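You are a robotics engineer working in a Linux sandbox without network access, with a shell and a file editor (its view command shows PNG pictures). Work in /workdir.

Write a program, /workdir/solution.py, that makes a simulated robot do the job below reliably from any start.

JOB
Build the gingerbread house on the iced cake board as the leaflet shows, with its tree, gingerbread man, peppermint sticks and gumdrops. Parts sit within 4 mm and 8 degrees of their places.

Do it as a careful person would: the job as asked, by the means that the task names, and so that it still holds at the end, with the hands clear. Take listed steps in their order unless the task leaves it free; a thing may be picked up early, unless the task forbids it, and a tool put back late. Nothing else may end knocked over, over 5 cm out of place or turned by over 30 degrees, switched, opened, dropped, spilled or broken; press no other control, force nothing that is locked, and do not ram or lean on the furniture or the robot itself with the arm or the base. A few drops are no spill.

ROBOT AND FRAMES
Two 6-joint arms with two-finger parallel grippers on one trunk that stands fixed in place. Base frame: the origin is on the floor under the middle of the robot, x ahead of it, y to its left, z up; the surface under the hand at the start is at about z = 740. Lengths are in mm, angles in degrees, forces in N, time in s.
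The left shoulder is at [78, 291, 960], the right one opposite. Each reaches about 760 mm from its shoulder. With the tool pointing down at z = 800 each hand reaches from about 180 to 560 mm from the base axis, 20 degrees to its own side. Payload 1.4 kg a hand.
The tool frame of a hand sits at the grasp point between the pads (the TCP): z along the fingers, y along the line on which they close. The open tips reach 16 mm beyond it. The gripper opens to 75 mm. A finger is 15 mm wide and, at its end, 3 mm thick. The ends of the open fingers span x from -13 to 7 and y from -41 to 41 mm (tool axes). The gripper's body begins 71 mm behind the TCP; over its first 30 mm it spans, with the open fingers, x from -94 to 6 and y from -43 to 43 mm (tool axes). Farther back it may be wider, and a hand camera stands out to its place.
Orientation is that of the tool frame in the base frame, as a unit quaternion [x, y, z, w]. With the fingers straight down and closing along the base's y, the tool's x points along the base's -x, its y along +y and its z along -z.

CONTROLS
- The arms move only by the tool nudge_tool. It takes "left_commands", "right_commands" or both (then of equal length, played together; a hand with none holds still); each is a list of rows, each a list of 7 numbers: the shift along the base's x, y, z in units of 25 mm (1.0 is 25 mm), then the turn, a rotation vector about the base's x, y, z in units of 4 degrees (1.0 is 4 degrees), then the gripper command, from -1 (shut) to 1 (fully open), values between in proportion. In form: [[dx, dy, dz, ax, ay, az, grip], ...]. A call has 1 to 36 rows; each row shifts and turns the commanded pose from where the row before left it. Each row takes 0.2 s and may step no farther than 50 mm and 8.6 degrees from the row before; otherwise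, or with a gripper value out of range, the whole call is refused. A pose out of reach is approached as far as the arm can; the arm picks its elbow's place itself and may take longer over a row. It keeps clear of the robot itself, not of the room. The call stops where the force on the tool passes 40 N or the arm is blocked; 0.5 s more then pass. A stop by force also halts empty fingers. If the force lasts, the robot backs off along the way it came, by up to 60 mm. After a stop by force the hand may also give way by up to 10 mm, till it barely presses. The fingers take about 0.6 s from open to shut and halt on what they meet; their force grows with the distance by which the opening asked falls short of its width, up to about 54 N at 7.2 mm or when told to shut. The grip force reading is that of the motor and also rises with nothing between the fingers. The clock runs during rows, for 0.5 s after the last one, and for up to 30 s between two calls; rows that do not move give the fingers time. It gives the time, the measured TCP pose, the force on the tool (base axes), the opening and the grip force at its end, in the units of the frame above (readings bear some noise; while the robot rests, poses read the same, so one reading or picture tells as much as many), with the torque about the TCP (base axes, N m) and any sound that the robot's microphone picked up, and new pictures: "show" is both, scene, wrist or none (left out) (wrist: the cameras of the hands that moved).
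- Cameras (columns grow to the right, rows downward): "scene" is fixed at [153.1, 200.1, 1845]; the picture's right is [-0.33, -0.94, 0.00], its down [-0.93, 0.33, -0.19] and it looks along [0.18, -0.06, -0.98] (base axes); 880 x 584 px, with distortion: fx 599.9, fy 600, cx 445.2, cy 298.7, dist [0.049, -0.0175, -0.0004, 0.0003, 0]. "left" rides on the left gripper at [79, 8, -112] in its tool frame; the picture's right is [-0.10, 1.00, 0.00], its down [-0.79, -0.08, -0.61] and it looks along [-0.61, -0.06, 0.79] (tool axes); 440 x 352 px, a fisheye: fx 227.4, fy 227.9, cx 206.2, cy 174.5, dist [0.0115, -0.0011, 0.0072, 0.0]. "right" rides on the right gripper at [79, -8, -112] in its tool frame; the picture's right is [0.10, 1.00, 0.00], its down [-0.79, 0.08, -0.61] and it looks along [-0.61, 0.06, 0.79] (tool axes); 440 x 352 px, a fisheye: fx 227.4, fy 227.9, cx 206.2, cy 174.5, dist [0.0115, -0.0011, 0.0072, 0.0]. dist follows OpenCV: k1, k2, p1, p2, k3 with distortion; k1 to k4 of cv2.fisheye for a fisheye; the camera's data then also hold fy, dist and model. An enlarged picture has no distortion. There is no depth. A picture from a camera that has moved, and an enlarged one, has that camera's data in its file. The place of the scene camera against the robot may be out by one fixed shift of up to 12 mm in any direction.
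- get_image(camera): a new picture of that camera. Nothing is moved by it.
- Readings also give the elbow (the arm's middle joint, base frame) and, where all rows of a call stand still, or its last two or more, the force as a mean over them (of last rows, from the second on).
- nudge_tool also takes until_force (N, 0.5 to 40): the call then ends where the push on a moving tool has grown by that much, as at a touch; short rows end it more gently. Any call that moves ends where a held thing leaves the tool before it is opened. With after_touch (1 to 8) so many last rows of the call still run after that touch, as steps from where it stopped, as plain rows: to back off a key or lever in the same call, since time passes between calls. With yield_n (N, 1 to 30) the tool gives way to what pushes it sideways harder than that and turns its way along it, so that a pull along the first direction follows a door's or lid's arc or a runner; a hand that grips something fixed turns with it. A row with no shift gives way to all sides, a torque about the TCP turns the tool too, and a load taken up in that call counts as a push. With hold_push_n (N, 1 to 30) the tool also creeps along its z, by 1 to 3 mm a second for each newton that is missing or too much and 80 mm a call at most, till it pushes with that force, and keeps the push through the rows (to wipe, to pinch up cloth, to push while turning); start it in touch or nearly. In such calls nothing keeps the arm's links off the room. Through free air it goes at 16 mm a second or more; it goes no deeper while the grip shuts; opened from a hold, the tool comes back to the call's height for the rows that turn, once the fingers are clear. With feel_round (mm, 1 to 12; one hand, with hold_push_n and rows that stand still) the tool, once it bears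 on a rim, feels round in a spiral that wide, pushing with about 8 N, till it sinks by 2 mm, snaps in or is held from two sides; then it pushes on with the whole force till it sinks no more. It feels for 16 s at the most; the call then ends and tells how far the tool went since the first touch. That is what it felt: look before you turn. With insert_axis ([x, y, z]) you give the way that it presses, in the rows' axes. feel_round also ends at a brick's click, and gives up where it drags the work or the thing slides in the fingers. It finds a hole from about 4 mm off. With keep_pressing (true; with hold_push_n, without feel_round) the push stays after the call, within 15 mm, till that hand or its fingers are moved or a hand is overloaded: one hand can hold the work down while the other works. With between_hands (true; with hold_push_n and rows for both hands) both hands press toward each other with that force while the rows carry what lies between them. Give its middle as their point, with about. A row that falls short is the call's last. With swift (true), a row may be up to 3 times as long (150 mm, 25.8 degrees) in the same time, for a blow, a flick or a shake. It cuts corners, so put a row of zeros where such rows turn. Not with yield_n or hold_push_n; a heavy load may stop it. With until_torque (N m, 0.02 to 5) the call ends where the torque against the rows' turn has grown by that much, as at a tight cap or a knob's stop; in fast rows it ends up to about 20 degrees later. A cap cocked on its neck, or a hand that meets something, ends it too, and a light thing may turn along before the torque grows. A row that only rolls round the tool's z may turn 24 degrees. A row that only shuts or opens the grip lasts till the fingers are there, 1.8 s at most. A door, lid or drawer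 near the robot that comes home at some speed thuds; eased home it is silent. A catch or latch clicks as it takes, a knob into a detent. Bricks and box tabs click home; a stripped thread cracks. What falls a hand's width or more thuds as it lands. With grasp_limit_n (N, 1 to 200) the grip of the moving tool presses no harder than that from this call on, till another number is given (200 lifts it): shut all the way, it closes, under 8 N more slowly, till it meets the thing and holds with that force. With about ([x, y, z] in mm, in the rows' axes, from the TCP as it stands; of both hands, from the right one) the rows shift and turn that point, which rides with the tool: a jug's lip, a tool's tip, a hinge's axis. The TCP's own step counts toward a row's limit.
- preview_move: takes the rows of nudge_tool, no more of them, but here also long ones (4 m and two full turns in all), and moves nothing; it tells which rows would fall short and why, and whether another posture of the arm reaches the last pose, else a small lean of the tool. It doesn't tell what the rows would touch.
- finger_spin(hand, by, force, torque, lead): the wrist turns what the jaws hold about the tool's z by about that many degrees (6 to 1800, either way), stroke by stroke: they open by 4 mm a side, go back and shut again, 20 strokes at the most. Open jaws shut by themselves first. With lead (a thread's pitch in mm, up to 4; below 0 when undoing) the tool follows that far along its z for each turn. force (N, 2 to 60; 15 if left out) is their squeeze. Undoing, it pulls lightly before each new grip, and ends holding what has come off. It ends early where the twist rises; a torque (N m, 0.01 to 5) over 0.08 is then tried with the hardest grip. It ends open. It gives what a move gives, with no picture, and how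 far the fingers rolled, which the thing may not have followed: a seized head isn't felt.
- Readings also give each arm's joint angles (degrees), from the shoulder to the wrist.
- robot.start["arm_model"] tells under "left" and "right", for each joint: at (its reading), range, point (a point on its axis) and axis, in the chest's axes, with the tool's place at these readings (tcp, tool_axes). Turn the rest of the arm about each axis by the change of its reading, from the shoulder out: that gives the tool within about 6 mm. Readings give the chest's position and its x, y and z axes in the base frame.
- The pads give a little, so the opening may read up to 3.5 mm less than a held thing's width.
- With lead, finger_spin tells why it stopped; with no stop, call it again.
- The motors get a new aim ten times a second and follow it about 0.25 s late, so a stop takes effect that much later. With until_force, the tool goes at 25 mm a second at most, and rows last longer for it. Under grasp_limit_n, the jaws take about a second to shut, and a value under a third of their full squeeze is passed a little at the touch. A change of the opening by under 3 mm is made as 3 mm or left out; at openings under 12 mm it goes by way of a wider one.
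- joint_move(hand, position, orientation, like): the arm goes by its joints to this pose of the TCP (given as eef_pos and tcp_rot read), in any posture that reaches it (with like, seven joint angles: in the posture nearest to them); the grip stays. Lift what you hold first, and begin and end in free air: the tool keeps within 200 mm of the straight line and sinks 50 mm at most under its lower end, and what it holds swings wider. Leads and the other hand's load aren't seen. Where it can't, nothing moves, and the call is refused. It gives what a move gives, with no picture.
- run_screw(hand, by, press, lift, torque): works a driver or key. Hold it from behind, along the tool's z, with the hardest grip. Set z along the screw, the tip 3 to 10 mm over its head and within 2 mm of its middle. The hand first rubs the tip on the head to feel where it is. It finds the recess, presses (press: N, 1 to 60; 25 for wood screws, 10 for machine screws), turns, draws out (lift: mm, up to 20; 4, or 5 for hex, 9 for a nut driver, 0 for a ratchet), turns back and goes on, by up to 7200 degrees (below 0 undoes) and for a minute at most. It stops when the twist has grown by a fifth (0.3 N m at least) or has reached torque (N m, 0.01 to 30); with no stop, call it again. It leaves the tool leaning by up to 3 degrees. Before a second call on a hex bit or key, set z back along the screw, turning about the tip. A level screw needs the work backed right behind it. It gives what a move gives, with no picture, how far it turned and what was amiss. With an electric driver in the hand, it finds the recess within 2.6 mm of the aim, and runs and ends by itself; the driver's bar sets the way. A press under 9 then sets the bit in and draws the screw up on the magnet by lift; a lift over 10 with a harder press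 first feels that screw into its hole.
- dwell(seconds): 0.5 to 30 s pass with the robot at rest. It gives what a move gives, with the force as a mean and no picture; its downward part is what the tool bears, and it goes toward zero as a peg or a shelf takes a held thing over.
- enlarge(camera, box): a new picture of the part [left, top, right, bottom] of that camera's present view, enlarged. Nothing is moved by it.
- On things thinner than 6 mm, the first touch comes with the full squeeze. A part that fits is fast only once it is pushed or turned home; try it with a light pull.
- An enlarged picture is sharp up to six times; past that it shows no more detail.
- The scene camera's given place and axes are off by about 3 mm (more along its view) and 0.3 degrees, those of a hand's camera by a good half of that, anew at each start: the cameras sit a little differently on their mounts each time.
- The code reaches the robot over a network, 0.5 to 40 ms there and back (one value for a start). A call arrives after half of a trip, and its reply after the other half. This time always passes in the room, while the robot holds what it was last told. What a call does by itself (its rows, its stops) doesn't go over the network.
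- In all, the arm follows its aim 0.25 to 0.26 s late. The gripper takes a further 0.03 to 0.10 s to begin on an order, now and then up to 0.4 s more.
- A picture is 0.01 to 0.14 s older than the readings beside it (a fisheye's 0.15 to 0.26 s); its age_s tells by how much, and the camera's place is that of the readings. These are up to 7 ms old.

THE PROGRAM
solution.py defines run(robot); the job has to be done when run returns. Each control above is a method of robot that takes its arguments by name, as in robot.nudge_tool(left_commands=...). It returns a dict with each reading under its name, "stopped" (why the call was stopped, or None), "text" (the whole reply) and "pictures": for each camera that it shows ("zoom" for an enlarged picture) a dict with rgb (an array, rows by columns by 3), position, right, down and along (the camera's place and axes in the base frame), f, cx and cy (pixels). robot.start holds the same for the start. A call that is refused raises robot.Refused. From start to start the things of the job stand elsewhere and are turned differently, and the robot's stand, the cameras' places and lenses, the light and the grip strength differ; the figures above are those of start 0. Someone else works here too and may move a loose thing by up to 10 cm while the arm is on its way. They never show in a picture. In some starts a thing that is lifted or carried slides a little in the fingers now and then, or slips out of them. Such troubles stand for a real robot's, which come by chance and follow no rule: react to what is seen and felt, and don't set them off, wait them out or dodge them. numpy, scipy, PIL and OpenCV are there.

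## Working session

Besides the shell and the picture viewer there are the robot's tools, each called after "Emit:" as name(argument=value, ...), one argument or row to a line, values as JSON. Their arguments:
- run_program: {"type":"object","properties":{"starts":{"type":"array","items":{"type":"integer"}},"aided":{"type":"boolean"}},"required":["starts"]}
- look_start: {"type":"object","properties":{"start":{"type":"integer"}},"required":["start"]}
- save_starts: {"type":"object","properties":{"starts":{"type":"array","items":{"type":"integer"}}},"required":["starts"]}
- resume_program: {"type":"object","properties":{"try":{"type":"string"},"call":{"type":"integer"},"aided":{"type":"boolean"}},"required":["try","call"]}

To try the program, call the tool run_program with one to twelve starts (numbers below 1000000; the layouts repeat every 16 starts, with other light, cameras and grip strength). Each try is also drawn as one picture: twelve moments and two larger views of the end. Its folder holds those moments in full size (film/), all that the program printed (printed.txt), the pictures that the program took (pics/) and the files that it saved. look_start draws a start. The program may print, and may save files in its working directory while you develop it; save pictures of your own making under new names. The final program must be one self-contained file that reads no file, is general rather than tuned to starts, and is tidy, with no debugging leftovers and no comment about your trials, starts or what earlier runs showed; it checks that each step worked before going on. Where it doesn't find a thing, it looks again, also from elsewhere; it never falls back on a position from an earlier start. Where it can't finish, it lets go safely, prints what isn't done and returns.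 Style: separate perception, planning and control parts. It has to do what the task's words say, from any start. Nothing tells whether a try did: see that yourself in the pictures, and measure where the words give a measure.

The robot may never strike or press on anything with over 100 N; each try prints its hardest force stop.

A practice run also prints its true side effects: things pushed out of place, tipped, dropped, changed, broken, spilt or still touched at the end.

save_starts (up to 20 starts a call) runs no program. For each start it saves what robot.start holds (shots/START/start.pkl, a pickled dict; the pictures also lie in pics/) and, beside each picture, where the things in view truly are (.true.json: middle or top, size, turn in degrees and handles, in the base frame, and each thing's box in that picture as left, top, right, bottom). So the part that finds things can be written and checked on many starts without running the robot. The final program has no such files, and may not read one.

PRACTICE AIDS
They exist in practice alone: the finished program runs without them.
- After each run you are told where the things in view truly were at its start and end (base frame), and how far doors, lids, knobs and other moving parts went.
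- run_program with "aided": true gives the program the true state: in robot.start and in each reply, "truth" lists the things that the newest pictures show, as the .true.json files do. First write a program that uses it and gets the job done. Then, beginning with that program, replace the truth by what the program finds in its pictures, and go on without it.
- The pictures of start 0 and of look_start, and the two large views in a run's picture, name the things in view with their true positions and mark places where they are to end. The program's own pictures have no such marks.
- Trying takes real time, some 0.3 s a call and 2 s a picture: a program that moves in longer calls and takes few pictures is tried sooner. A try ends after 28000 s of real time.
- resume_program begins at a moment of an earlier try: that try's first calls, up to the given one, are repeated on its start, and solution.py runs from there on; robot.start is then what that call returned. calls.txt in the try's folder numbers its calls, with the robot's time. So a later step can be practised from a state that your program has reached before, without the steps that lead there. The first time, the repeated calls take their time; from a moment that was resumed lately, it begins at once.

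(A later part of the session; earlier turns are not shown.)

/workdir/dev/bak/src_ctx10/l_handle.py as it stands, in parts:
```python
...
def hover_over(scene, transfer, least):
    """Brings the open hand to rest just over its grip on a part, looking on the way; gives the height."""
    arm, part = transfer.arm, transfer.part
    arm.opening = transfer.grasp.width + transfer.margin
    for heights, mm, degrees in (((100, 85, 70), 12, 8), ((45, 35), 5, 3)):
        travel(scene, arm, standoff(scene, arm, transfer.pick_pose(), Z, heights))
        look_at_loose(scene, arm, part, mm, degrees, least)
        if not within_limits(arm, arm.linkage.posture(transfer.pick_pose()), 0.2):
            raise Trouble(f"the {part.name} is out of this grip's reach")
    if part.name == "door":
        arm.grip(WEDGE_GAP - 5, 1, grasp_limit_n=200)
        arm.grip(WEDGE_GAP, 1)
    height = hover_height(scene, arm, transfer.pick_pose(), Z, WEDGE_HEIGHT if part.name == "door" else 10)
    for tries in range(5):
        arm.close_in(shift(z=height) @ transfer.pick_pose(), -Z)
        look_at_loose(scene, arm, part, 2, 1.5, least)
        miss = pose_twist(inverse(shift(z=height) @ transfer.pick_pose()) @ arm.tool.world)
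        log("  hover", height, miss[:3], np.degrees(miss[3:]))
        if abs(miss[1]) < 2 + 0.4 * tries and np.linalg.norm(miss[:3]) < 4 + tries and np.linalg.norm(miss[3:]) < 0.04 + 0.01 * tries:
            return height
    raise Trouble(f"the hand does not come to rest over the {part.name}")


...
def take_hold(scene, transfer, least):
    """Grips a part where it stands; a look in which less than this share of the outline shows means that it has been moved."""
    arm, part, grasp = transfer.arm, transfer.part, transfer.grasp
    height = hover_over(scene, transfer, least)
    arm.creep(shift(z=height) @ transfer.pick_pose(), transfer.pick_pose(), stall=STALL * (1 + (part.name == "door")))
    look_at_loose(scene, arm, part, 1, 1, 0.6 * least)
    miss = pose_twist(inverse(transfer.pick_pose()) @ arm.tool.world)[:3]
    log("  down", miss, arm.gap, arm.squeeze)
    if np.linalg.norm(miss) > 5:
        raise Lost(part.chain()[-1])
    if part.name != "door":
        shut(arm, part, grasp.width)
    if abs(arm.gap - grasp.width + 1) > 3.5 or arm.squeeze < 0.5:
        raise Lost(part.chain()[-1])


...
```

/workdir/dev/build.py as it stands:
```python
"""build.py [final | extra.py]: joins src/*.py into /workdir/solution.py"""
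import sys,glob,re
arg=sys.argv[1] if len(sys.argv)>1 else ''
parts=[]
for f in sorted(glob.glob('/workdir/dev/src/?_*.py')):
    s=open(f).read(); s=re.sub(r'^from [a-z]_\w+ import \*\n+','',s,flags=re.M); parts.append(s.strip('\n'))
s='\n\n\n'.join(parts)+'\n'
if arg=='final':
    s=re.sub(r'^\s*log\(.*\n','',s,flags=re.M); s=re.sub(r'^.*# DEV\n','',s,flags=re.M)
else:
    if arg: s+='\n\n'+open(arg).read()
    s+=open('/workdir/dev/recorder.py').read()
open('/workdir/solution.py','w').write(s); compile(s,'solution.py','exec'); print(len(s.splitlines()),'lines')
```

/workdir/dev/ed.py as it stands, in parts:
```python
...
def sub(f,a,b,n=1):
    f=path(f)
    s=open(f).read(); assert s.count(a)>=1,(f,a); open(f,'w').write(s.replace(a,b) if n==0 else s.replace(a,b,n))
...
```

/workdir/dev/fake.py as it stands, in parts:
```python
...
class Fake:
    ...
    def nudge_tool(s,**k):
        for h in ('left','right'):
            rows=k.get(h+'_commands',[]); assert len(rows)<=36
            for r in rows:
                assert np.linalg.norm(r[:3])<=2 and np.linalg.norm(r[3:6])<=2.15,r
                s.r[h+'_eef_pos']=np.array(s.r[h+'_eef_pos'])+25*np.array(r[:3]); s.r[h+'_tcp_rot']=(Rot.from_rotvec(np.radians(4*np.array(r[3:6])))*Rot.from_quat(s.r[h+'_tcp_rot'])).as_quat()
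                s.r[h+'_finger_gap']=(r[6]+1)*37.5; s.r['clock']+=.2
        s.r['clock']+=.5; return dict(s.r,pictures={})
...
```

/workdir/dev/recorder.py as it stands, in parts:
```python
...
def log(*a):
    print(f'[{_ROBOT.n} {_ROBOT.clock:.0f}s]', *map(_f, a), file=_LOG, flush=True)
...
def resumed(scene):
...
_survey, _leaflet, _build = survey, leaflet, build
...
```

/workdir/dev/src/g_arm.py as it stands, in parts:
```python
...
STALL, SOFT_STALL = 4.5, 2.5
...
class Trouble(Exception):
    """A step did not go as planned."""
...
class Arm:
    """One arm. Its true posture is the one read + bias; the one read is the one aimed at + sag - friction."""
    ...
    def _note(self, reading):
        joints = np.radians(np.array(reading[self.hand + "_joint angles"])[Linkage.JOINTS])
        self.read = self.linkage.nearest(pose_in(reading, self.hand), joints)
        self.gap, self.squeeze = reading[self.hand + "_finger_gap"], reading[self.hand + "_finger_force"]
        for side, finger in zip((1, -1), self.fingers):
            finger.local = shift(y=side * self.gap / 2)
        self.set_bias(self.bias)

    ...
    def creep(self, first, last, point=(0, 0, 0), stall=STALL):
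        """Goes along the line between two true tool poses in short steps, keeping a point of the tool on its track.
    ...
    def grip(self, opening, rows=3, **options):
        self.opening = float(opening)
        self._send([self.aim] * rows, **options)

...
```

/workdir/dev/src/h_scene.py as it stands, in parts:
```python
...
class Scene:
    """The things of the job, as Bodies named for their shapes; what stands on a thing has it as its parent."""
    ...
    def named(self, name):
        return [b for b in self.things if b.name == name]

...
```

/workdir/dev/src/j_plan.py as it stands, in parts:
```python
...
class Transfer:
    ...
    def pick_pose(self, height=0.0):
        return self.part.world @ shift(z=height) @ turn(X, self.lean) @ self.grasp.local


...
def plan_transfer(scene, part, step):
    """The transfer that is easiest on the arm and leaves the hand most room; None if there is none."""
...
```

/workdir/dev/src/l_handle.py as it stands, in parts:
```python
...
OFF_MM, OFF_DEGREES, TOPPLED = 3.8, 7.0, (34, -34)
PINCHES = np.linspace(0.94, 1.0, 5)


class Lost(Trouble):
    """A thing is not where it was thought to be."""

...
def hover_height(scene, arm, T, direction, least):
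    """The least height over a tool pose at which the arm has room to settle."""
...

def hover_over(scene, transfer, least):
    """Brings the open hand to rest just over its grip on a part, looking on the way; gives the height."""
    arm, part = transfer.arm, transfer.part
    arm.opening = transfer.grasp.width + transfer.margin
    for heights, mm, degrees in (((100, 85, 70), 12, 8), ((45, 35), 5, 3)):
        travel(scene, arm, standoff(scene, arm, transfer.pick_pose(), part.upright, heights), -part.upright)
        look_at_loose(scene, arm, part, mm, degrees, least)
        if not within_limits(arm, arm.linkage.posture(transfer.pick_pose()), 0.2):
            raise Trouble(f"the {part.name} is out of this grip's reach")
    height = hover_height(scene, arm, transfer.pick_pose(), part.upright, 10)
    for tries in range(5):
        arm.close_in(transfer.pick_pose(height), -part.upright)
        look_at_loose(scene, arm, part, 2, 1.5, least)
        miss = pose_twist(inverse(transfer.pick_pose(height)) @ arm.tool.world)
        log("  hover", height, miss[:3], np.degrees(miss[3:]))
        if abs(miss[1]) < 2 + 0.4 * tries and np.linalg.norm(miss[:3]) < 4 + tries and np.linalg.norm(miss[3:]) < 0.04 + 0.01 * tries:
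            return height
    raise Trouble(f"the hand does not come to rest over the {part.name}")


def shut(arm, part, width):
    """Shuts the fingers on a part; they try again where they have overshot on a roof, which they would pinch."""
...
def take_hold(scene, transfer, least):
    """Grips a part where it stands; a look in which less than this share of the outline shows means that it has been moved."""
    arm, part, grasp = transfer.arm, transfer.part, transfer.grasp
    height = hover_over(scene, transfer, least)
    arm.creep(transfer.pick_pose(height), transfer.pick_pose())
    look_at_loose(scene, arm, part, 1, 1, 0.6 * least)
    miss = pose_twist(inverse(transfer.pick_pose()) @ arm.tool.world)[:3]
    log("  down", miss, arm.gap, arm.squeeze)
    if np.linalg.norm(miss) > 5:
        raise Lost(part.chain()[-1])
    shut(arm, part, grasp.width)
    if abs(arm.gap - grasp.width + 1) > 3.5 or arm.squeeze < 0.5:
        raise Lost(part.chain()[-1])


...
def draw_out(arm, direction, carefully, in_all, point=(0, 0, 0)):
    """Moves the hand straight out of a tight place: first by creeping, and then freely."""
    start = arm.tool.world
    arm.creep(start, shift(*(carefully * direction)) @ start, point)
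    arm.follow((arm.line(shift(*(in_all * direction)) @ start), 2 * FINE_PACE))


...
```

```bash
cd /workdir/dev; cat ed.py; ./py - <<'E'
from ed import *
sub('src/l_handle.py','''PINCHES = np.linspace(0.94, 1.0, 5)
''','''PINCHES = np.linspace(0.94, 1.0, 5)
# Shutting the fingers can shatter the door. So they are set a little too narrow, and slide on to it over its round top.
WEDGE_GAPS, WEDGE_ASKS, WEDGE_HEIGHT = (28.65, 29.55), (29.1, 28.8, 29.4, 28.5, 29.7), 30.0
DOOR_WIDTH, DOOR_SQUEEZE = 30.1, 7
''')
sub('src/l_handle.py','''def hover_over(scene, transfer, least):''','''def narrow_for_door(arm):
    """The opening comes in steps of a millimetre. The last order is too small a change to move the fingers; it keeps the
    gripper from closing on its own when the door parts them."""
    for opening in 3 * WEDGE_ASKS:
        arm.grip(opening - 5, 1, grasp_limit_n=200)
        arm.grip(opening, 1)
        arm.grip(DOOR_WIDTH, grasp_limit_n=DOOR_SQUEEZE)
        log("  narrowed", opening, arm.gap)
        if WEDGE_GAPS[0] < arm.gap < WEDGE_GAPS[1]:
            return
    raise Trouble("the fingers cannot be set for the door")


def hover_over(scene, transfer, least):''')
sub('src/l_handle.py','''    height = hover_height(scene, arm, transfer.pick_pose(), part.upright, 10)
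''','''    if part.name == "door":
        narrow_for_door(arm)
    height = hover_height(scene, arm, transfer.pick_pose(), part.upright, WEDGE_HEIGHT if part.name == "door" else 10)
''')
sub('src/l_handle.py','''    arm.creep(transfer.pick_pose(height), transfer.pick_pose())
''','''    arm.creep(transfer.pick_pose(height), transfer.pick_pose(), stall=STALL * (1 + (part.name == "door")))
''')
sub('src/l_handle.py','''    shut(arm, part, grasp.width)
''','''    if part.name != "door":
        shut(arm, part, grasp.width)
''')
E
cat > /tmp/exp.py <<'E'
def run(robot):
    scene = Scene([Arm(robot, hand) for hand in ("left", "right")]); resumed(scene)
    steps = {s.name: s for g in _leaflet() for s in g}
    def g(ask, rows=1, **k):
        t = robot.clock; arm.opening = ask
        r = robot.nudge_tool(**{arm.hand + "_commands": [[0] * 6 + [2 * ask / 75 - 1]] * rows}, **k); arm._note(r)
        return f"{r['clock'] - t:.1f}s:{arm.gap:.1f}/{arm.squeeze:.0f}" + "!" * bool(r["stopped"]) + "CRASH" * ("crash" in r["text"])
    for k, tests in enumerate(([(7.5, 10), (7.5, 7), (8.2, 7), (7.5, 200)], [(0, 10), (6.8, 10), (0, 7)])):
        t = plan_transfer(scene, scene.named("stick")[k], steps["stick"]); arm = t.arm
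        h = hover_over(scene, t, 0.4); arm.creep(t.pick_pose(h), t.pick_pose())
        for ask, limit in tests:
            out = []
            for first in (30, 29, 28, 20, 19, 18, 14, 13, 12):
                g(first, 1, grasp_limit_n=200); out.append(g(ask, 3, grasp_limit_n=limit))
            log("TEST", k, ask, limit, *out)
        arm.grip(28); draw_out(arm, Z, 14, 60)
E
./py build.py /tmp/exp.py
```

```text
import os
def path(f): return next(p for p in ('/workdir/dev/src/'+f,'/workdir/dev/'+f) if os.path.exists(p))
def sub(f,a,b,n=1):
    f=path(f)
    s=open(f).read(); assert s.count(a)>=1,(f,a); open(f,'w').write(s.replace(a,b) if n==0 else s.replace(a,b,n))
def between(f,a,b,new):
    """replaces from the start of a up to (not including) b; b=None: to the end"""
    f=path(f)
    s=open(f).read(); i=s.index(a); j=len(s) if b is None else s.index(b,i+1); open(f,'w').write(s[:i]+new+s[j:])
2542 lines
```

Emit:
resume_program(
  try="038_start55",
  call=187,
)

```text
start 55: the program ran to its end; ended at 517 s after 156 calls; force stops 0; side effects: ginger stick0 broken; picture: runs/045_start55/film.png
truly, at the start (base frame, mm): iced cake board middle [498.0, -6.0, 752.0], turned -86.0 degrees; gingerbread wall middle [378.0, 252.0, 779.0], turned -91.0 degrees; doorway gable middle [482.0, 251.0, 801.0], turned -91.0 degrees; tree half middle [542.0, 425.0, 789.0], turned -90.0 degrees; gingerbread roof middle [397.0, -452.0, 752.0], turned -179.0 degrees; gingerbread wall middle [430.0, 251.0, 779.0], turned -91.0 degrees; window gable middle [534.0, 250.0, 801.0], turned -91.0 degrees; tree half middle [594.0, 425.0, 789.0], turned -90.0 degrees; gingerbread roof middle [451.0, -231.0, 752.0], turned 1.0 degrees; gingerbread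 door cookie middle [438.0, 424.0, 773.0], turned -90.0 degrees; gingerbread man middle [490.0, 424.0, 778.0], turned -90.0 degrees; gingerbread chimney middle [591.0, -425.0, 763.0], turned -7.0 degrees; peppermint stick middle [544.0, -187.0, 775.0], turned -102.0 degrees; peppermint stick middle [535.0, -226.0, 775.0], turned -102.0 degrees; red gumdrop middle [630.0, -324.0, 750.0], turned -72.0 degrees; green gumdrop middle [606.0, -222.0, 750.0], turned 71.0 degrees
truly, at the end (base frame, mm): iced cake board middle [498.0, -6.0, 752.0], turned -86.0 degrees; gingerbread wall middle [515.0, 66.0, 781.0], turned 4.0 degrees; doorway gable middle [482.0, 251.0, 801.0], turned -91.0 degrees; tree half middle [542.0, 425.0, 789.0], turned -90.0 degrees; gingerbread roof middle [397.0, -452.0, 752.0], turned -179.0 degrees; gingerbread wall middle [521.0, -19.0, 781.0], turned 4.0 degrees; window gable middle [534.0, 250.0, 801.0], turned -91.0 degrees; tree half middle [594.0, 425.0, 789.0], turned -90.0 degrees; gingerbread roof middle [451.0, -231.0, 752.0], turned 1.0 degrees; gingerbread door cookie middle [438.0, 424.0, 773.0], turned -90.0 degrees; gingerbread man middle [490.0, 424.0, 778.0], turned -90.0 degrees; gingerbread chimney middle [591.0, -425.0, 763.0], turned -7.0 degrees; peppermint stick middle [548.0, -179.0, 775.0], turned -102.0 degrees; peppermint stick middle [538.0, -218.0, 775.0], turned -98.0 degrees; red gumdrop middle [630.0, -324.0, 750.0], turned -72.0 degrees; green gumdrop middle [606.0, -222.0, 750.0], turned 71.0 degrees
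```

```bash
cd /workdir/runs; grep -E "TEST|DOOR|CRASH |Trouble|Lost" $(ls -d 04* | tail -1)/log.txt | grep -v "log(" | cut -c1-220 | tail -40;  grep -h -A12 "PLAN stick" 038_*/log.txt | grep gripped | cut -d']' -f2 | tr -d '\n'
```

```text
[215 343s] TEST 0 7.50 10 2.1s:8.8/9 2.9s:8.3/0! 2.8s:7.1/2 1.6s:6.9/3 2.0s:12.7/0 1.6s:7.3/0 1.3s:7.1/1 1.8s:7.1/2 1.1s:8.3/0
[233 368s] TEST 0 7.50 7 2.3s:7.0/4 2.1s:6.9/5 2.3s:7.6/0 2.1s:7.3/1 2.0s:7.4/0 1.6s:8.7/0 1.6s:7.1/2 1.3s:8.3/0 1.1s:8.5/0
[251 393s] TEST 0 8.20 7 2.3s:7.1/2 2.2s:7.1/4 2.1s:8.3/0 2.3s:7.4/0 1.7s:8.7/0 2.0s:7.7/0 1.3s:9.4/0 1.3s:8.8/0 1.1s:7.6/0
[269 413s] TEST 0 7.50 200 1.4s:7.4/1 1.3s:7.1/3 1.9s:8.3/0 1.1s:7.1/2 1.3s:8.3/0 1.3s:7.1/3 1.1s:8.3/0 1.3s:7.1/2 1.3s:8.4/0
[302 458s] TEST 1 0 10 2.4s:8.3/17 2.3s:8.5/10 2.3s:8.8/9 1.9s:5.6/36 2.2s:6.2/12 2.3s:6.2/12 2.0s:5.7/13 2.1s:5.7/12 1.8s:5.7/13
[320 483s] TEST 1 6.80 10 2.4s:7.3/0 2.3s:6.6/1 2.7s:7.4/0 1.7s:6.7/0 2.0s:7.6/0 1.5s:7.1/0 1.3s:6.4/2 1.8s:11.9/2 1.3s:7.7/0
[338 511s] TEST 1 0 7 3.1s:5.5/8 2.5s:5.7/5 3.1s:5.5/9 1.9s:5.7/4 2.5s:5.5/9 1.7s:5.3/9 1.7s:5.2/8 1.5s:5.5/8 1.5s:5.5/7
   gripped 7.30 23.80   gripped 6.30 9.40   gripped 7.80 21.80   gripped 6.30 35.40   gripped 6.20 35.70   gripped 8.10 22.90   gripped 5.80 41.80   gripped 6.50 9.00   gripped 7.80 22.50   gripped 6.20 37.20   gripped 7.70 21.80   gripped 6.40 8.30   gripped 8.70 8.30   gripped 8.00 25.00   gripped 7.60 23.40   gripped 6.00 40.90   gripped 8.30 21.10   gripped 7.00 28.10   gripped 8.40 22.30   gripped 6.60 35.20
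```

```bash
cd /workdir/dev; wc src/*; cat src/l_handle.py
```

```text
   188    879   7135 src/a_geometry.py
   158   1268   8848 src/b_kit.py
    32    255   1739 src/c_hand.py
   261   1701  14007 src/d_vision.py
   123    836   7116 src/e_search.py
    86    585   4379 src/f_kinematics.py
   245   1440  12844 src/g_arm.py
   158   1013   8668 src/h_scene.py
   173   1103   9658 src/i_space.py
   211   1551  11345 src/j_plan.py
   158    893   7893 src/k_moves.py
   493   2831  24819 src/l_handle.py
   114    479   4548 src/m_job.py
  2400  14834 122999 total
from k_moves import *

# ======================================================================================
# Control: taking a part and setting it in its place
# ======================================================================================

# How hard (N) parts are held; the cookies that are taken by their faces bear more.
SQUEEZE, FACE_SQUEEZE = {"roof": 3, "chimney": 5, "stick": 5, "lower tree half": 3, "upper tree half": 3}, 14
LIGHT_SQUEEZE = 3
# How closely (mm) a part is lined up before it goes past a catch, and the shifts tried when it is caught all the same.
LINED_UP, USUALLY_LINED_UP = {"roof": 0.8, "window gable": 1.1, "doorway gable": 1.1, "upper tree half": 1.1}, 1.6
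SHIFTS = 0, 0, 1.2, -1.2, 0.6, -0.6, 2.2, -2.2
# How much of its outline has to show for a site, and for a part that has been let go.
LEAST_SITE_SHARE, SHOWS, SHOWS_WELL = 0.4, 0.33, 0.5
# How far a part may be off its place, and the leans at which a cookie that has toppled rests on the icing.
OFF_MM, OFF_DEGREES, TOPPLED = 3.8, 7.0, (34, -34)
PINCHES = np.linspace(0.94, 1.0, 5)
# Shutting the fingers can shatter the door. So they are set a little too narrow, and slide on to it over its round top.
WEDGE_GAPS, WEDGE_ASKS, WEDGE_HEIGHT = (28.65, 29.55), (29.1, 28.8, 29.4, 28.5, 29.7), 30.0
DOOR_WIDTH, DOOR_SQUEEZE = 30.1, 7


class Lost(Trouble):
    """A thing is not where it was thought to be."""

    def __init__(self, thing):
        super().__init__(f"lost sight of the {thing.name}")
        self.thing = thing


class Fallen(Lost):
    """A part has left the hand, or its place."""


def corners(thing):
    """The corners of a thing's box, in its own frame."""
    points = thing.mesh.triangles.reshape(-1, 3)
    return np.array(list(product(*zip(points.min(axis=0), points.max(axis=0)))))


def spread_in_hand(arm, mm, degrees):
    """How far a held part may have slid, in its own axes: along the pads, and round the line between them."""
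    closing = np.abs(arm.held.local[1, :3])
    return np.r_[np.hypot(mm * (1 - closing ** 2), 0.5), np.hypot(degrees * closing, 1.0)]


def hover_height(scene, arm, T, direction, least):
    """The least height over a tool pose at which the arm has room to settle."""
    space, load = Space(scene, arm, other_postures=[]), load_of(arm)
    heights, rooms = least + np.arange(0, 45, 4.0), []
    for posture in arm.linkage.posture(raised(T, heights, direction)):
        reached = within_limits(arm, posture, 0.4)
        way = np.linspace(posture, arm.run_up(posture, -direction), 4) if reached else None
        rooms.append(space.clearance(way, max(arm.gap, arm.opening), load).min() if reached else -FAR)
    return heights[np.argmax(np.minimum(rooms, 3.0))]


def standoff(scene, arm, T, direction, heights, room=10.0):
    """A posture at the first of these heights over a tool pose that has room; else drawn back from it."""
    drawn_back = arm.linkage.nearest(T, arm.posture) - np.radians([[0, a + 0.09 * heights[0], 0, 0, 0, 0] for a in (2, 5, 9)])
    postures = arm.linkage.posture(raised(T, [*heights, heights[0] + 20], direction))
    postures = np.vstack([postures[within_limits(arm, postures, 0.4)], drawn_back])
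    rooms = Space(scene, arm, other_postures=[]).clearance(postures, max(arm.gap, arm.opening), load_of(arm))
    return postures[np.argmax(np.minimum(rooms, room))]


def look_at_loose(scene, arm, part, mm, degrees, least):
    """Corrects where the hand is against a part that it is to take; at least this share of the outline has to show."""
    root = part.chain()[-1]
    around = apply(part.world, corners(part))
    view = arm.close_up(np.vstack([around + (30, 30, 0), around - (30, 30, 0)]))
    family, before, started = scene.family(root), root.local, arm.tool.local
    if mm > 8 and root.name == "chimney":
        scene.seek(root, [scene.snapshot(arm, view)], before[:2, 3] + [(-25,), (25,)], count=3)
    free = {arm.tool: HAND_SPREAD * (1.6 if mm > 8 else 1), root: standing(mm, degrees)}
    fit = best_fit([view], family, scene.near(part.position), free, 0.65 * (mm > 3))
    log("  look", part.name, fit.support(family), fit.support([part]), "hand", pose_twist(inverse(started) @ arm.tool.local)[:3], "thing", pose_twist(inverse(before) @ root.local)[:2], round(yaw_of(inverse(before) @ root.local), 1))
    show(fit, [view])  # DEV
    if fit.support(family)[1] < least:
        root.local, arm.tool.local = before, started
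        raise Lost(root)
    arm.adopt_tool_pose()


def narrow_for_door(arm):
    """The opening comes in steps of a millimetre. The last order is too small a change to move the fingers; it keeps the
    gripper from closing on its own when the door parts them."""
    for opening in 3 * WEDGE_ASKS:
        arm.grip(opening - 5, 1, grasp_limit_n=200)
        arm.grip(opening, 1)
        arm.grip(DOOR_WIDTH, grasp_limit_n=DOOR_SQUEEZE)
        log("  narrowed", opening, arm.gap)
        if WEDGE_GAPS[0] < arm.gap < WEDGE_GAPS[1]:
            return
    raise Trouble("the fingers cannot be set for the door")


def hover_over(scene, transfer, least):
    """Brings the open hand to rest just over its grip on a part, looking on the way; gives the height."""
    arm, part = transfer.arm, transfer.part
    arm.opening = transfer.grasp.width + transfer.margin
    for heights, mm, degrees in (((100, 85, 70), 12, 8), ((45, 35), 5, 3)):
        travel(scene, arm, standoff(scene, arm, transfer.pick_pose(), part.upright, heights), -part.upright)
        look_at_loose(scene, arm, part, mm, degrees, least)
        if not within_limits(arm, arm.linkage.posture(transfer.pick_pose()), 0.2):
            raise Trouble(f"the {part.name} is out of this grip's reach")
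    if part.name == "door":
        narrow_for_door(arm)
    height = hover_height(scene, arm, transfer.pick_pose(), part.upright, WEDGE_HEIGHT if part.name == "door" else 10)
    for tries in range(5):
        arm.close_in(transfer.pick_pose(height), -part.upright)
        look_at_loose(scene, arm, part, 2, 1.5, least)
        miss = pose_twist(inverse(transfer.pick_pose(height)) @ arm.tool.world)
        log("  hover", height, miss[:3], np.degrees(miss[3:]))
        if abs(miss[1]) < 2 + 0.4 * tries and np.linalg.norm(miss[:3]) < 4 + tries and np.linalg.norm(miss[3:]) < 0.04 + 0.01 * tries:
            return height
    raise Trouble(f"the hand does not come to rest over the {part.name}")


def shut(arm, part, width):
    """Shuts the fingers on a part; they try again where they have overshot on a roof, which they would pinch."""
    limit = FACE_SQUEEZE if width == COOKIE else SQUEEZE.get(part.name, LIGHT_SQUEEZE)
    for tries in range(3):
        if tries:
            arm.grip(width + 6, 1)
        arm.grip(0, grasp_limit_n=limit)
        log("  gripped", arm.gap, arm.squeeze)
        if part.name != "roof" or arm.squeeze < 2 * limit:
            return


def take_hold(scene, transfer, least):
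    """Grips a part where it stands; a look in which less than this share of the outline shows means that it has been moved."""
    arm, part, grasp = transfer.arm, transfer.part, transfer.grasp
    height = hover_over(scene, transfer, least)
    arm.creep(transfer.pick_pose(height), transfer.pick_pose(), stall=STALL * (1 + (part.name == "door")))
    look_at_loose(scene, arm, part, 1, 1, 0.6 * least)
    miss = pose_twist(inverse(transfer.pick_pose()) @ arm.tool.world)[:3]
    log("  down", miss, arm.gap, arm.squeeze)
    if np.linalg.norm(miss) > 5:
        raise Lost(part.chain()[-1])
    if part.name != "door":
        shut(arm, part, grasp.width)
    if abs(arm.gap - grasp.width + 1) > 3.5 or arm.squeeze < 0.5:
        raise Lost(part.chain()[-1])


def pick(scene, transfer, least):
    """Takes a part and lifts it clear, noting how it could be put back."""
    arm, part, grasp = transfer.arm, transfer.part, transfer.grasp
    take_hold(scene, transfer, least)
    back = parking(scene, part, part.parent, part.local @ turn(X, transfer.lean))
    slide = (inverse(transfer.pick_pose()) @ arm.tool.world)[:3, 3] * (1, 0, 1)
    part.parent, part.local, arm.held = arm.tool, shift(*-slide) @ inverse(grasp.local), part
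    transfer.back = Transfer(part, back, arm, grasp, 0, back.places[0])
    if part.name == "roof":
        pinch(part, PINCHES.mean())
    draw_out(arm, part.upright, 14, LIFT_OUT, part.local[:3, 3])
    log("  lifted", arm.gap, arm.squeeze)
    view = arm.close_up(apply(part.world, corners(part)))
    fit = best_fit([view], [part], scene.near(part.position), {part: spread_in_hand(arm, 2, 3)})
    log("  in hand", fit.support([part]), degrees_of(inverse(fit.start[0]) @ part.local))
    show(fit, [view])  # DEV


def holds(arm, transfer):
    return arm.held is transfer.part and arm.gap > transfer.grasp.width - 4.5 and arm.squeeze > 0.3


def let_go(scene, arm, site):
    """Notes that the part in a hand now stands on a site."""
    part, arm.held = arm.held, None
    part.attach(None if site is scene.ground else site)
    part.mesh = SHAPES[part.name]


def draw_out(arm, direction, carefully, in_all, point=(0, 0, 0)):
    """Moves the hand straight out of a tight place: first by creeping, and then freely."""
    start = arm.tool.world
    arm.creep(start, shift(*(carefully * direction)) @ start, point)
    arm.follow((arm.line(shift(*(in_all * direction)) @ start), 2 * FINE_PACE))


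def pinch(part, share):
    """A roof gives in the grip: it gets narrower along the line between the fingers."""
    closing = part.local[1, :3]
    part.squash = pose(np.eye(3) - (1 - share) * np.outer(closing, closing))
    part.mesh = SHAPES[part.name].moved(part.squash)


def measure_pinch(part, views, watched, others, free):
    start, scores = [b.local for b in free], []
    for share in PINCHES:
        pinch(part, share)
        scores.append(Fit(views, watched, others, free, (16, *NARROW)).closeness(part))
        for body, local in zip(free, start):
            body.local = local
    weights = np.maximum(np.array(scores) - 0.75 * max(scores), 0) + 1e-9
    log("  pinch", np.array(scores) * 100, np.average(PINCHES, weights=weights) * 100)
    pinch(part, np.average(PINCHES, weights=weights))


def look_at_site(scene, site, arms, part, spread, bases=(), pinched=False):
    """Corrects, from one or both hands' cameras, where they, a part and those it is to rest on are against a site."""
    around = apply(part.world, corners(part))
    under = np.c_[around[:, :2], np.full(8, BOARD_TOP)]
    views = [arm.close_up(np.vstack([around, under + (45, 45, 0), under - (45, 45, 0)])) for arm in arms]
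    built = [b for b in scene.family(site) if b is not part]
    free = {part: spread, **{arm.tool: HAND_SPREAD for arm in arms}, **{base: (0.5, 0.5, 0.1, 0.3, 0.1, 0.3) for base in bases}}
    if built:
        free[site] = standing(1.0, 0.3) if site is scene.board else standing(3.0, 2.0)
    if pinched:
        measure_pinch(part, views, [part, *built], scene.near(part.position), free)
    fit = best_fit(views, [part, *built], scene.near(part.position), free, 0.35 if part.name in ROUND else 0.6)
    log("  board", [(fit.support(built, a.camera), fit.support([part], a.camera)) for a in arms], "part", degrees_of(inverse(fit.start[0]) @ part.local), "hands", [gap_between(s, a.tool.local) for s, a in zip(fit.start[1:], arms)])
    show(fit, views)  # DEV
    if built and fit.support(built)[1] < LEAST_SITE_SHARE:
        for body, local in zip(fit.free, fit.start):
            body.local = local
        raise Lost(site)
    for arm in arms:
        arm.adopt_tool_pose()
    return fit


class Setting:
    """Brings a held part over its place, with the other hand watching, and lowers it into its seat."""

    def __init__(self, scene, transfer):
        self.scene, self.transfer, self.arm, self.part = scene, transfer, transfer.arm, transfer.part
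        self.eyes, self.entry, self.drop = [self.arm], transfer.step.entry, transfer.step.drop
        self.site = transfer.step.site or scene.board
        self.bases = [b for b in scene.family(scene.board) if b.name in transfer.step.bases and b.name in COOKIES]
        self.trial = np.zeros(2)

    @property
    def place(self):
        return self.site.world @ self.transfer.place

    def astray(self, base):
        """How far the top of a part that this one fits into is off its own place, in this part's axes."""
        top = 0.8 * corners(base)[-1] * Z
        return (apply(base.local, top) - apply(self.scene.places[base], top)) * (1, 1, 0) @ self.transfer.place[:3, :3]

    def track(self, height):
        """The pose that the part is to have at a height over its seat; on the last stretch it leads its bases back."""
        aside = np.mean([self.astray(base) for base in self.bases] or [np.zeros(3)], axis=0)
        return self.place @ shift(*(np.clip(height / 25, 0, 1) * aside)) @ shift(*self.trial, height)

    def tool_at(self, height):
        return self.track(height) @ inverse(self.part.local)

    @property
    def up(self):
        return unit((self.track(self.entry + 1) - self.track(self.entry))[:3, 3])

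    def marks(self):
        """The points of the part that are caught, if it is."""
        return np.zeros((1, 3)) if self.part.name in ROUND else corners(self.part)[::2]

    def heights(self):
        return apply(inverse(self.track(0)) @ self.part.world, self.marks())[:, 2]

    def off_track(self):
        """By how much the worst of the marks is off its way down, along the part's x and y."""
        T = inverse(self.track(self.heights().mean())) @ self.part.world
        return np.abs(apply(T, self.marks()) - self.marks())[:, :2].max(axis=0)

    def look(self, mm, degrees, pinched=False):
        if not holds(self.arm, self.transfer):
            raise Fallen(self.part)
        look_at_site(self.scene, self.site, self.eyes, self.part, spread_in_hand(self.arm, mm, degrees), self.bases, pinched)

    def watching_postures(self, own_postures):
        """Where the other hand sees the part well, and is clear of this arm in each of its postures."""
        points, normals, _ = surface(self.part.mesh, 12.0)
        T, watcher = self.part.world, self.scene.other(self.arm)
        return watching_postures(self.scene, watcher, apply(T, points), normals @ T[:3, :3].T, other_postures=own_postures)

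    def approach(self):
        scene, arm, watcher = self.scene, self.arm, self.scene.other(self.arm)
        travel(scene, arm, standoff(scene, arm, self.tool_at(0), self.up, self.entry + np.array([30, 22, 14])), -self.up)
        with scene.supposing(self.part, None, self.track(self.entry)):
            postures = self.watching_postures([arm.posture, arm.linkage.nearest(self.tool_at(0), arm.posture)])
        self.eyes = [arm, watcher] if travel_to_any(scene, watcher, postures) else [arm]
        self.look(4, 4, self.part.name == "roof")

    def note(self, *what):  # DEV
        log(*what, self.heights(), "off", self.off_track(), "place", degrees_of(inverse(self.place) @ self.part.world), "TRUE", true_place(self.part, self.transfer), "astray", [self.astray(b)[:2] for b in self.bases])

    def hover(self):
        """Comes to rest over the seat, closely enough for the rest to be made up on the way down."""
        height = hover_height(self.scene, self.arm, self.tool_at(0), self.up, self.entry + 11)
        for tries in range(6):
            self.arm.close_in(self.tool_at(height), -self.up)
            self.look(1, 1)
            miss = pose_twist(inverse(self.track(self.heights().mean())) @ self.part.world)
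            self.note("  hover", height)  # DEV
            askew = miss[3:5] if self.part.name in ROUND else miss[3:]
            if np.linalg.norm(miss[:2]) < 2.2 + 0.3 * tries and np.degrees(np.abs(askew).max()) < 0.8 + 0.3 * tries:
                return
        raise Trouble(f"the {self.part.name} does not come to rest over its place")

    def descend(self, height, stall=STALL):
        """Lowers the part to a height over its seat, and looks; tells whether the hand got there."""
        now, arrived = self.heights().mean(), True
        if now > height + 1:
            arrived = self.arm.creep(self.tool_at(now), self.tool_at(height), self.part.local[:3, 3], stall)
            self.look(1, 1.5)
            self.note("  moved", height, arrived)  # DEV
        return arrived

    def rise(self, height):
        """Lifts the part straight off what holds it up."""
        start, by = self.arm.tool.world, max(height - self.heights().min(), 4)
        self.arm.creep(start, shift(*(by * self.up)) @ start, self.part.local[:3, 3], 2 * STALL)
        self.look(2, 5)
        self.note("  risen")  # DEV

    def lined_up(self, axis, tries):
        miss, within = self.off_track() - 0.15 * tries, LINED_UP.get(self.part.name, USUALLY_LINED_UP)
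        return miss[axis] < within and miss[1 - axis] < 2.2

    def sink(self, catch):
        """Lowers the part, pressing lightly; tells whether all its lower corners have come past the catch."""
        for depth in (catch - 5, catch - 7):
            arrived = self.descend(max(depth, 1.5 - self.drop), SOFT_STALL)
            heights = self.heights()
            if heights.max() < max(catch - 3.5, self.drop):
                return True
            if np.ptp(heights) > 3.5 or (not arrived and heights.max() < catch + 2):
                break
        return False

    def get_past(self, catch, axis):
        """Lines the part up just over a catch and takes it past; if it is caught, tries a little to either side."""
        jams = 0
        for tries in range(12):
            self.trial[axis] = SHIFTS[jams % len(SHIFTS)]
            if catch == self.entry:
                self.hover()
            else:
                self.descend(catch + 12)
            self.descend(catch + 4.5)
            if self.lined_up(axis, tries):
                if self.sink(catch):
                    return
                log("  JAM", self.trial, self.heights())
                jams += 1
            self.rise(catch + (5 if catch == self.entry else 16))
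        raise Trouble(f"the {self.part.name} does not go into its place")

    def push_home(self):
        for stall in (SOFT_STALL, STALL):
            self.descend(1.5 - self.drop, stall)
            if self.heights().max() < self.drop:
                return
        if self.heights().max() > self.drop + 2.5:
            raise Trouble(f"the {self.part.name} does not go all the way down")

    def release(self):
        """Lets go in two steps, so that a part that rocks is still kept from falling."""
        scene, arm, part = self.scene, self.arm, self.part
        arm.relax()
        for margin in (PLACE_MARGIN - 3.3, PLACE_MARGIN):
            arm.grip(self.transfer.grasp.width + margin, 2)
        let_go(scene, arm, self.site)
        if self.transfer.step.site:
            part.local = self.transfer.place
        draw_out(arm, self.place[:3, 2], 24, 45, (0, 0, 10))

    def look_at_rest(self):
        """Finds the part that has been let go, in its place or leaning on the icing; tells whether it shows."""
        part, place = self.part, self.transfer.place
        guesses = [blend(part.local, place, 0.5)] + [place @ shift(z=2) @ turn(X, lean) for lean in TOPPLED if part.name in COOKIES]
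        found = []
        for part.local in guesses:
            with suppress(Lost):
                fit = look_at_site(self.scene, self.site, self.eyes, part, (2, 2, 1, 3, 3, 3))
                found.append((fit.support([part])[1], part.local))
                log("  SET", part.name, degrees_of(inverse(place) @ part.local), fit.support([part]), "TRUE", true_place(part, self.transfer))
                if found[-1][0] > SHOWS_WELL:
                    break
        share, part.local = max(found, key=lambda result: result[0], default=(0, guesses[0]))
        return share > SHOWS

    def is_home(self):
        """Whether the part is in its place; the more often it has been set, the less an error of sight is let to count."""
        part, middle = self.part, shift(*corners(self.part).mean(axis=0))
        miss = pose_twist(inverse(self.transfer.place @ middle) @ part.local @ middle)
        miss[2], miss[5] = max(miss[2], miss[2] / 3), miss[5] * (part.name not in ROUND)
        lenience = 1 + 0.2 * sum(failed[0] is part for failed in self.scene.failed)
        return np.linalg.norm(miss[:3]) < OFF_MM * lenience and np.degrees(np.linalg.norm(miss[3:])) < OFF_DEGREES * lenience

    def check(self):
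        """Looks, from other sides too if need be, whether the part has stayed in its place."""
        scene, part, watcher, sightings = self.scene, self.part, self.scene.other(self.arm), 0
        stands = [watcher.posture]
        for _ in range(4):
            if self.look_at_rest():
                sightings += 1
                if self.is_home():
                    scene.places[part] = self.transfer.place
                    return
            if sightings == 2:
                break
            elsewhere = [q for q in self.watching_postures([self.arm.posture]) if np.abs(q - stands).max(axis=1).min() > 0.3]
            if travel_to_any(scene, watcher, elsewhere):
                self.eyes, stands = [self.arm, watcher], [*stands, watcher.posture]
        raise Trouble(f"the {part.name} is off its place") if sightings else Fallen(part)

    def carry_out(self):
        self.approach()
        try:
            for catch, axis in self.transfer.step.catches:
                self.get_past(catch, axis)
            self.push_home()
        except Trouble:
            if holds(self.arm, self.transfer):
                draw_out(self.arm, self.up, *np.maximum(self.entry - self.heights().min() + np.array([4, 20]), 5), self.part.local[:3, 3])
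            raise
        self.release()
        if not self.transfer.step.site:
            self.check()


class RoofSetting(Setting):
    """The gables seldom stand just right for both slots, so a roof comes down aslant and takes one tab after the other."""

    def __init__(self, scene, transfer):
        super().__init__(scene, transfer)
        self.bases.sort(key=lambda gable: (inverse(transfer.place) @ gable.local)[1, 3])
        self.jams, self.low = [0, 0], 0
        self.choose_slant()

    def choose_slant(self):
        """The end that goes first is the one that suits the arm; or else that whose gable is farther off its place."""
        costs = []
        for self.low in (0, 1):
            costs.append(strain(self.arm, self.tool_at(0)) - 0.5 * abs(self.astray(self.bases[self.low])[1]))
        self.low = int(np.argmin(costs))

    def marks(self):
        return apply(self.part.squash, ROOF_SLOTS)

    def track(self, height):
        gates = ROOF_SLOTS - self.marks() + [self.astray(gable) + SHIFTS[jams % len(SHIFTS)] * Y for gable, jams in zip(self.bases, self.jams)]
        side = 2 * self.low - 1
        aside = gates.mean(axis=0) * (0.5, 1, 0) + (height - TAB_HEIGHT) / SLANT_DROP * side * (gates[1] - gates[0]) / 2 * Y
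        return self.place @ shift(*aside[:2], height) @ turn(X, -side * SLANT)

    def heights(self):
        return apply(inverse(self.place) @ self.part.world, self.marks())[:, 2]

    def get_past(self, catch, axis):
        for tries in range(12):
            self.choose_slant()
            self.hover()
            self.descend(catch + 4.5)
            if self.lined_up(axis, tries):
                for end, height in ((self.low, TAB_HEIGHT - 1), (1 - self.low, 0)):
                    self.descend(height, SOFT_STALL)
                    if self.heights()[end] > TAB_HEIGHT - 3:
                        log("  JAM", end, self.low, self.heights())
                        self.jams[end] += 1
                        break
                else:
                    return
            self.rise(TAB_HEIGHT + 5)
        raise Trouble("a roof does not go over the gables' tabs")

    def push_home(self):
        start = self.arm.tool.world
        self.arm.creep(start, shift(*(-(self.heights().mean() + 2) * self.place[:3, 2])) @ start, self.part.local[:3, 3], SOFT_STALL)


def set_down(scene, transfer):
    on_gables = transfer.part.name == "roof" and transfer.step.bases
    (RoofSetting if on_gables else Setting)(scene, transfer).carry_out()


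def draw_board(scene, transfer):
    """Takes the board by a pair of its beads of icing and draws it over the table."""
    arm, board = transfer.arm, scene.board
    take_hold(scene, transfer, 0.5)
    moved = board.world @ transfer.place @ inverse(board.world)
    arm.follow((arm.line(moved @ arm.tool.world), FINE_PACE), **STEADILY)
    board.local = board.local @ transfer.place
    arm.relax()
    arm.grip(transfer.grasp.width + transfer.margin)
    draw_out(arm, Z, 14, 60)
    look_at_loose(scene, arm, board, 12, 8, 0.5)
    log("  drawn", board.local[:2, 3], yaw_of(board.local))
```

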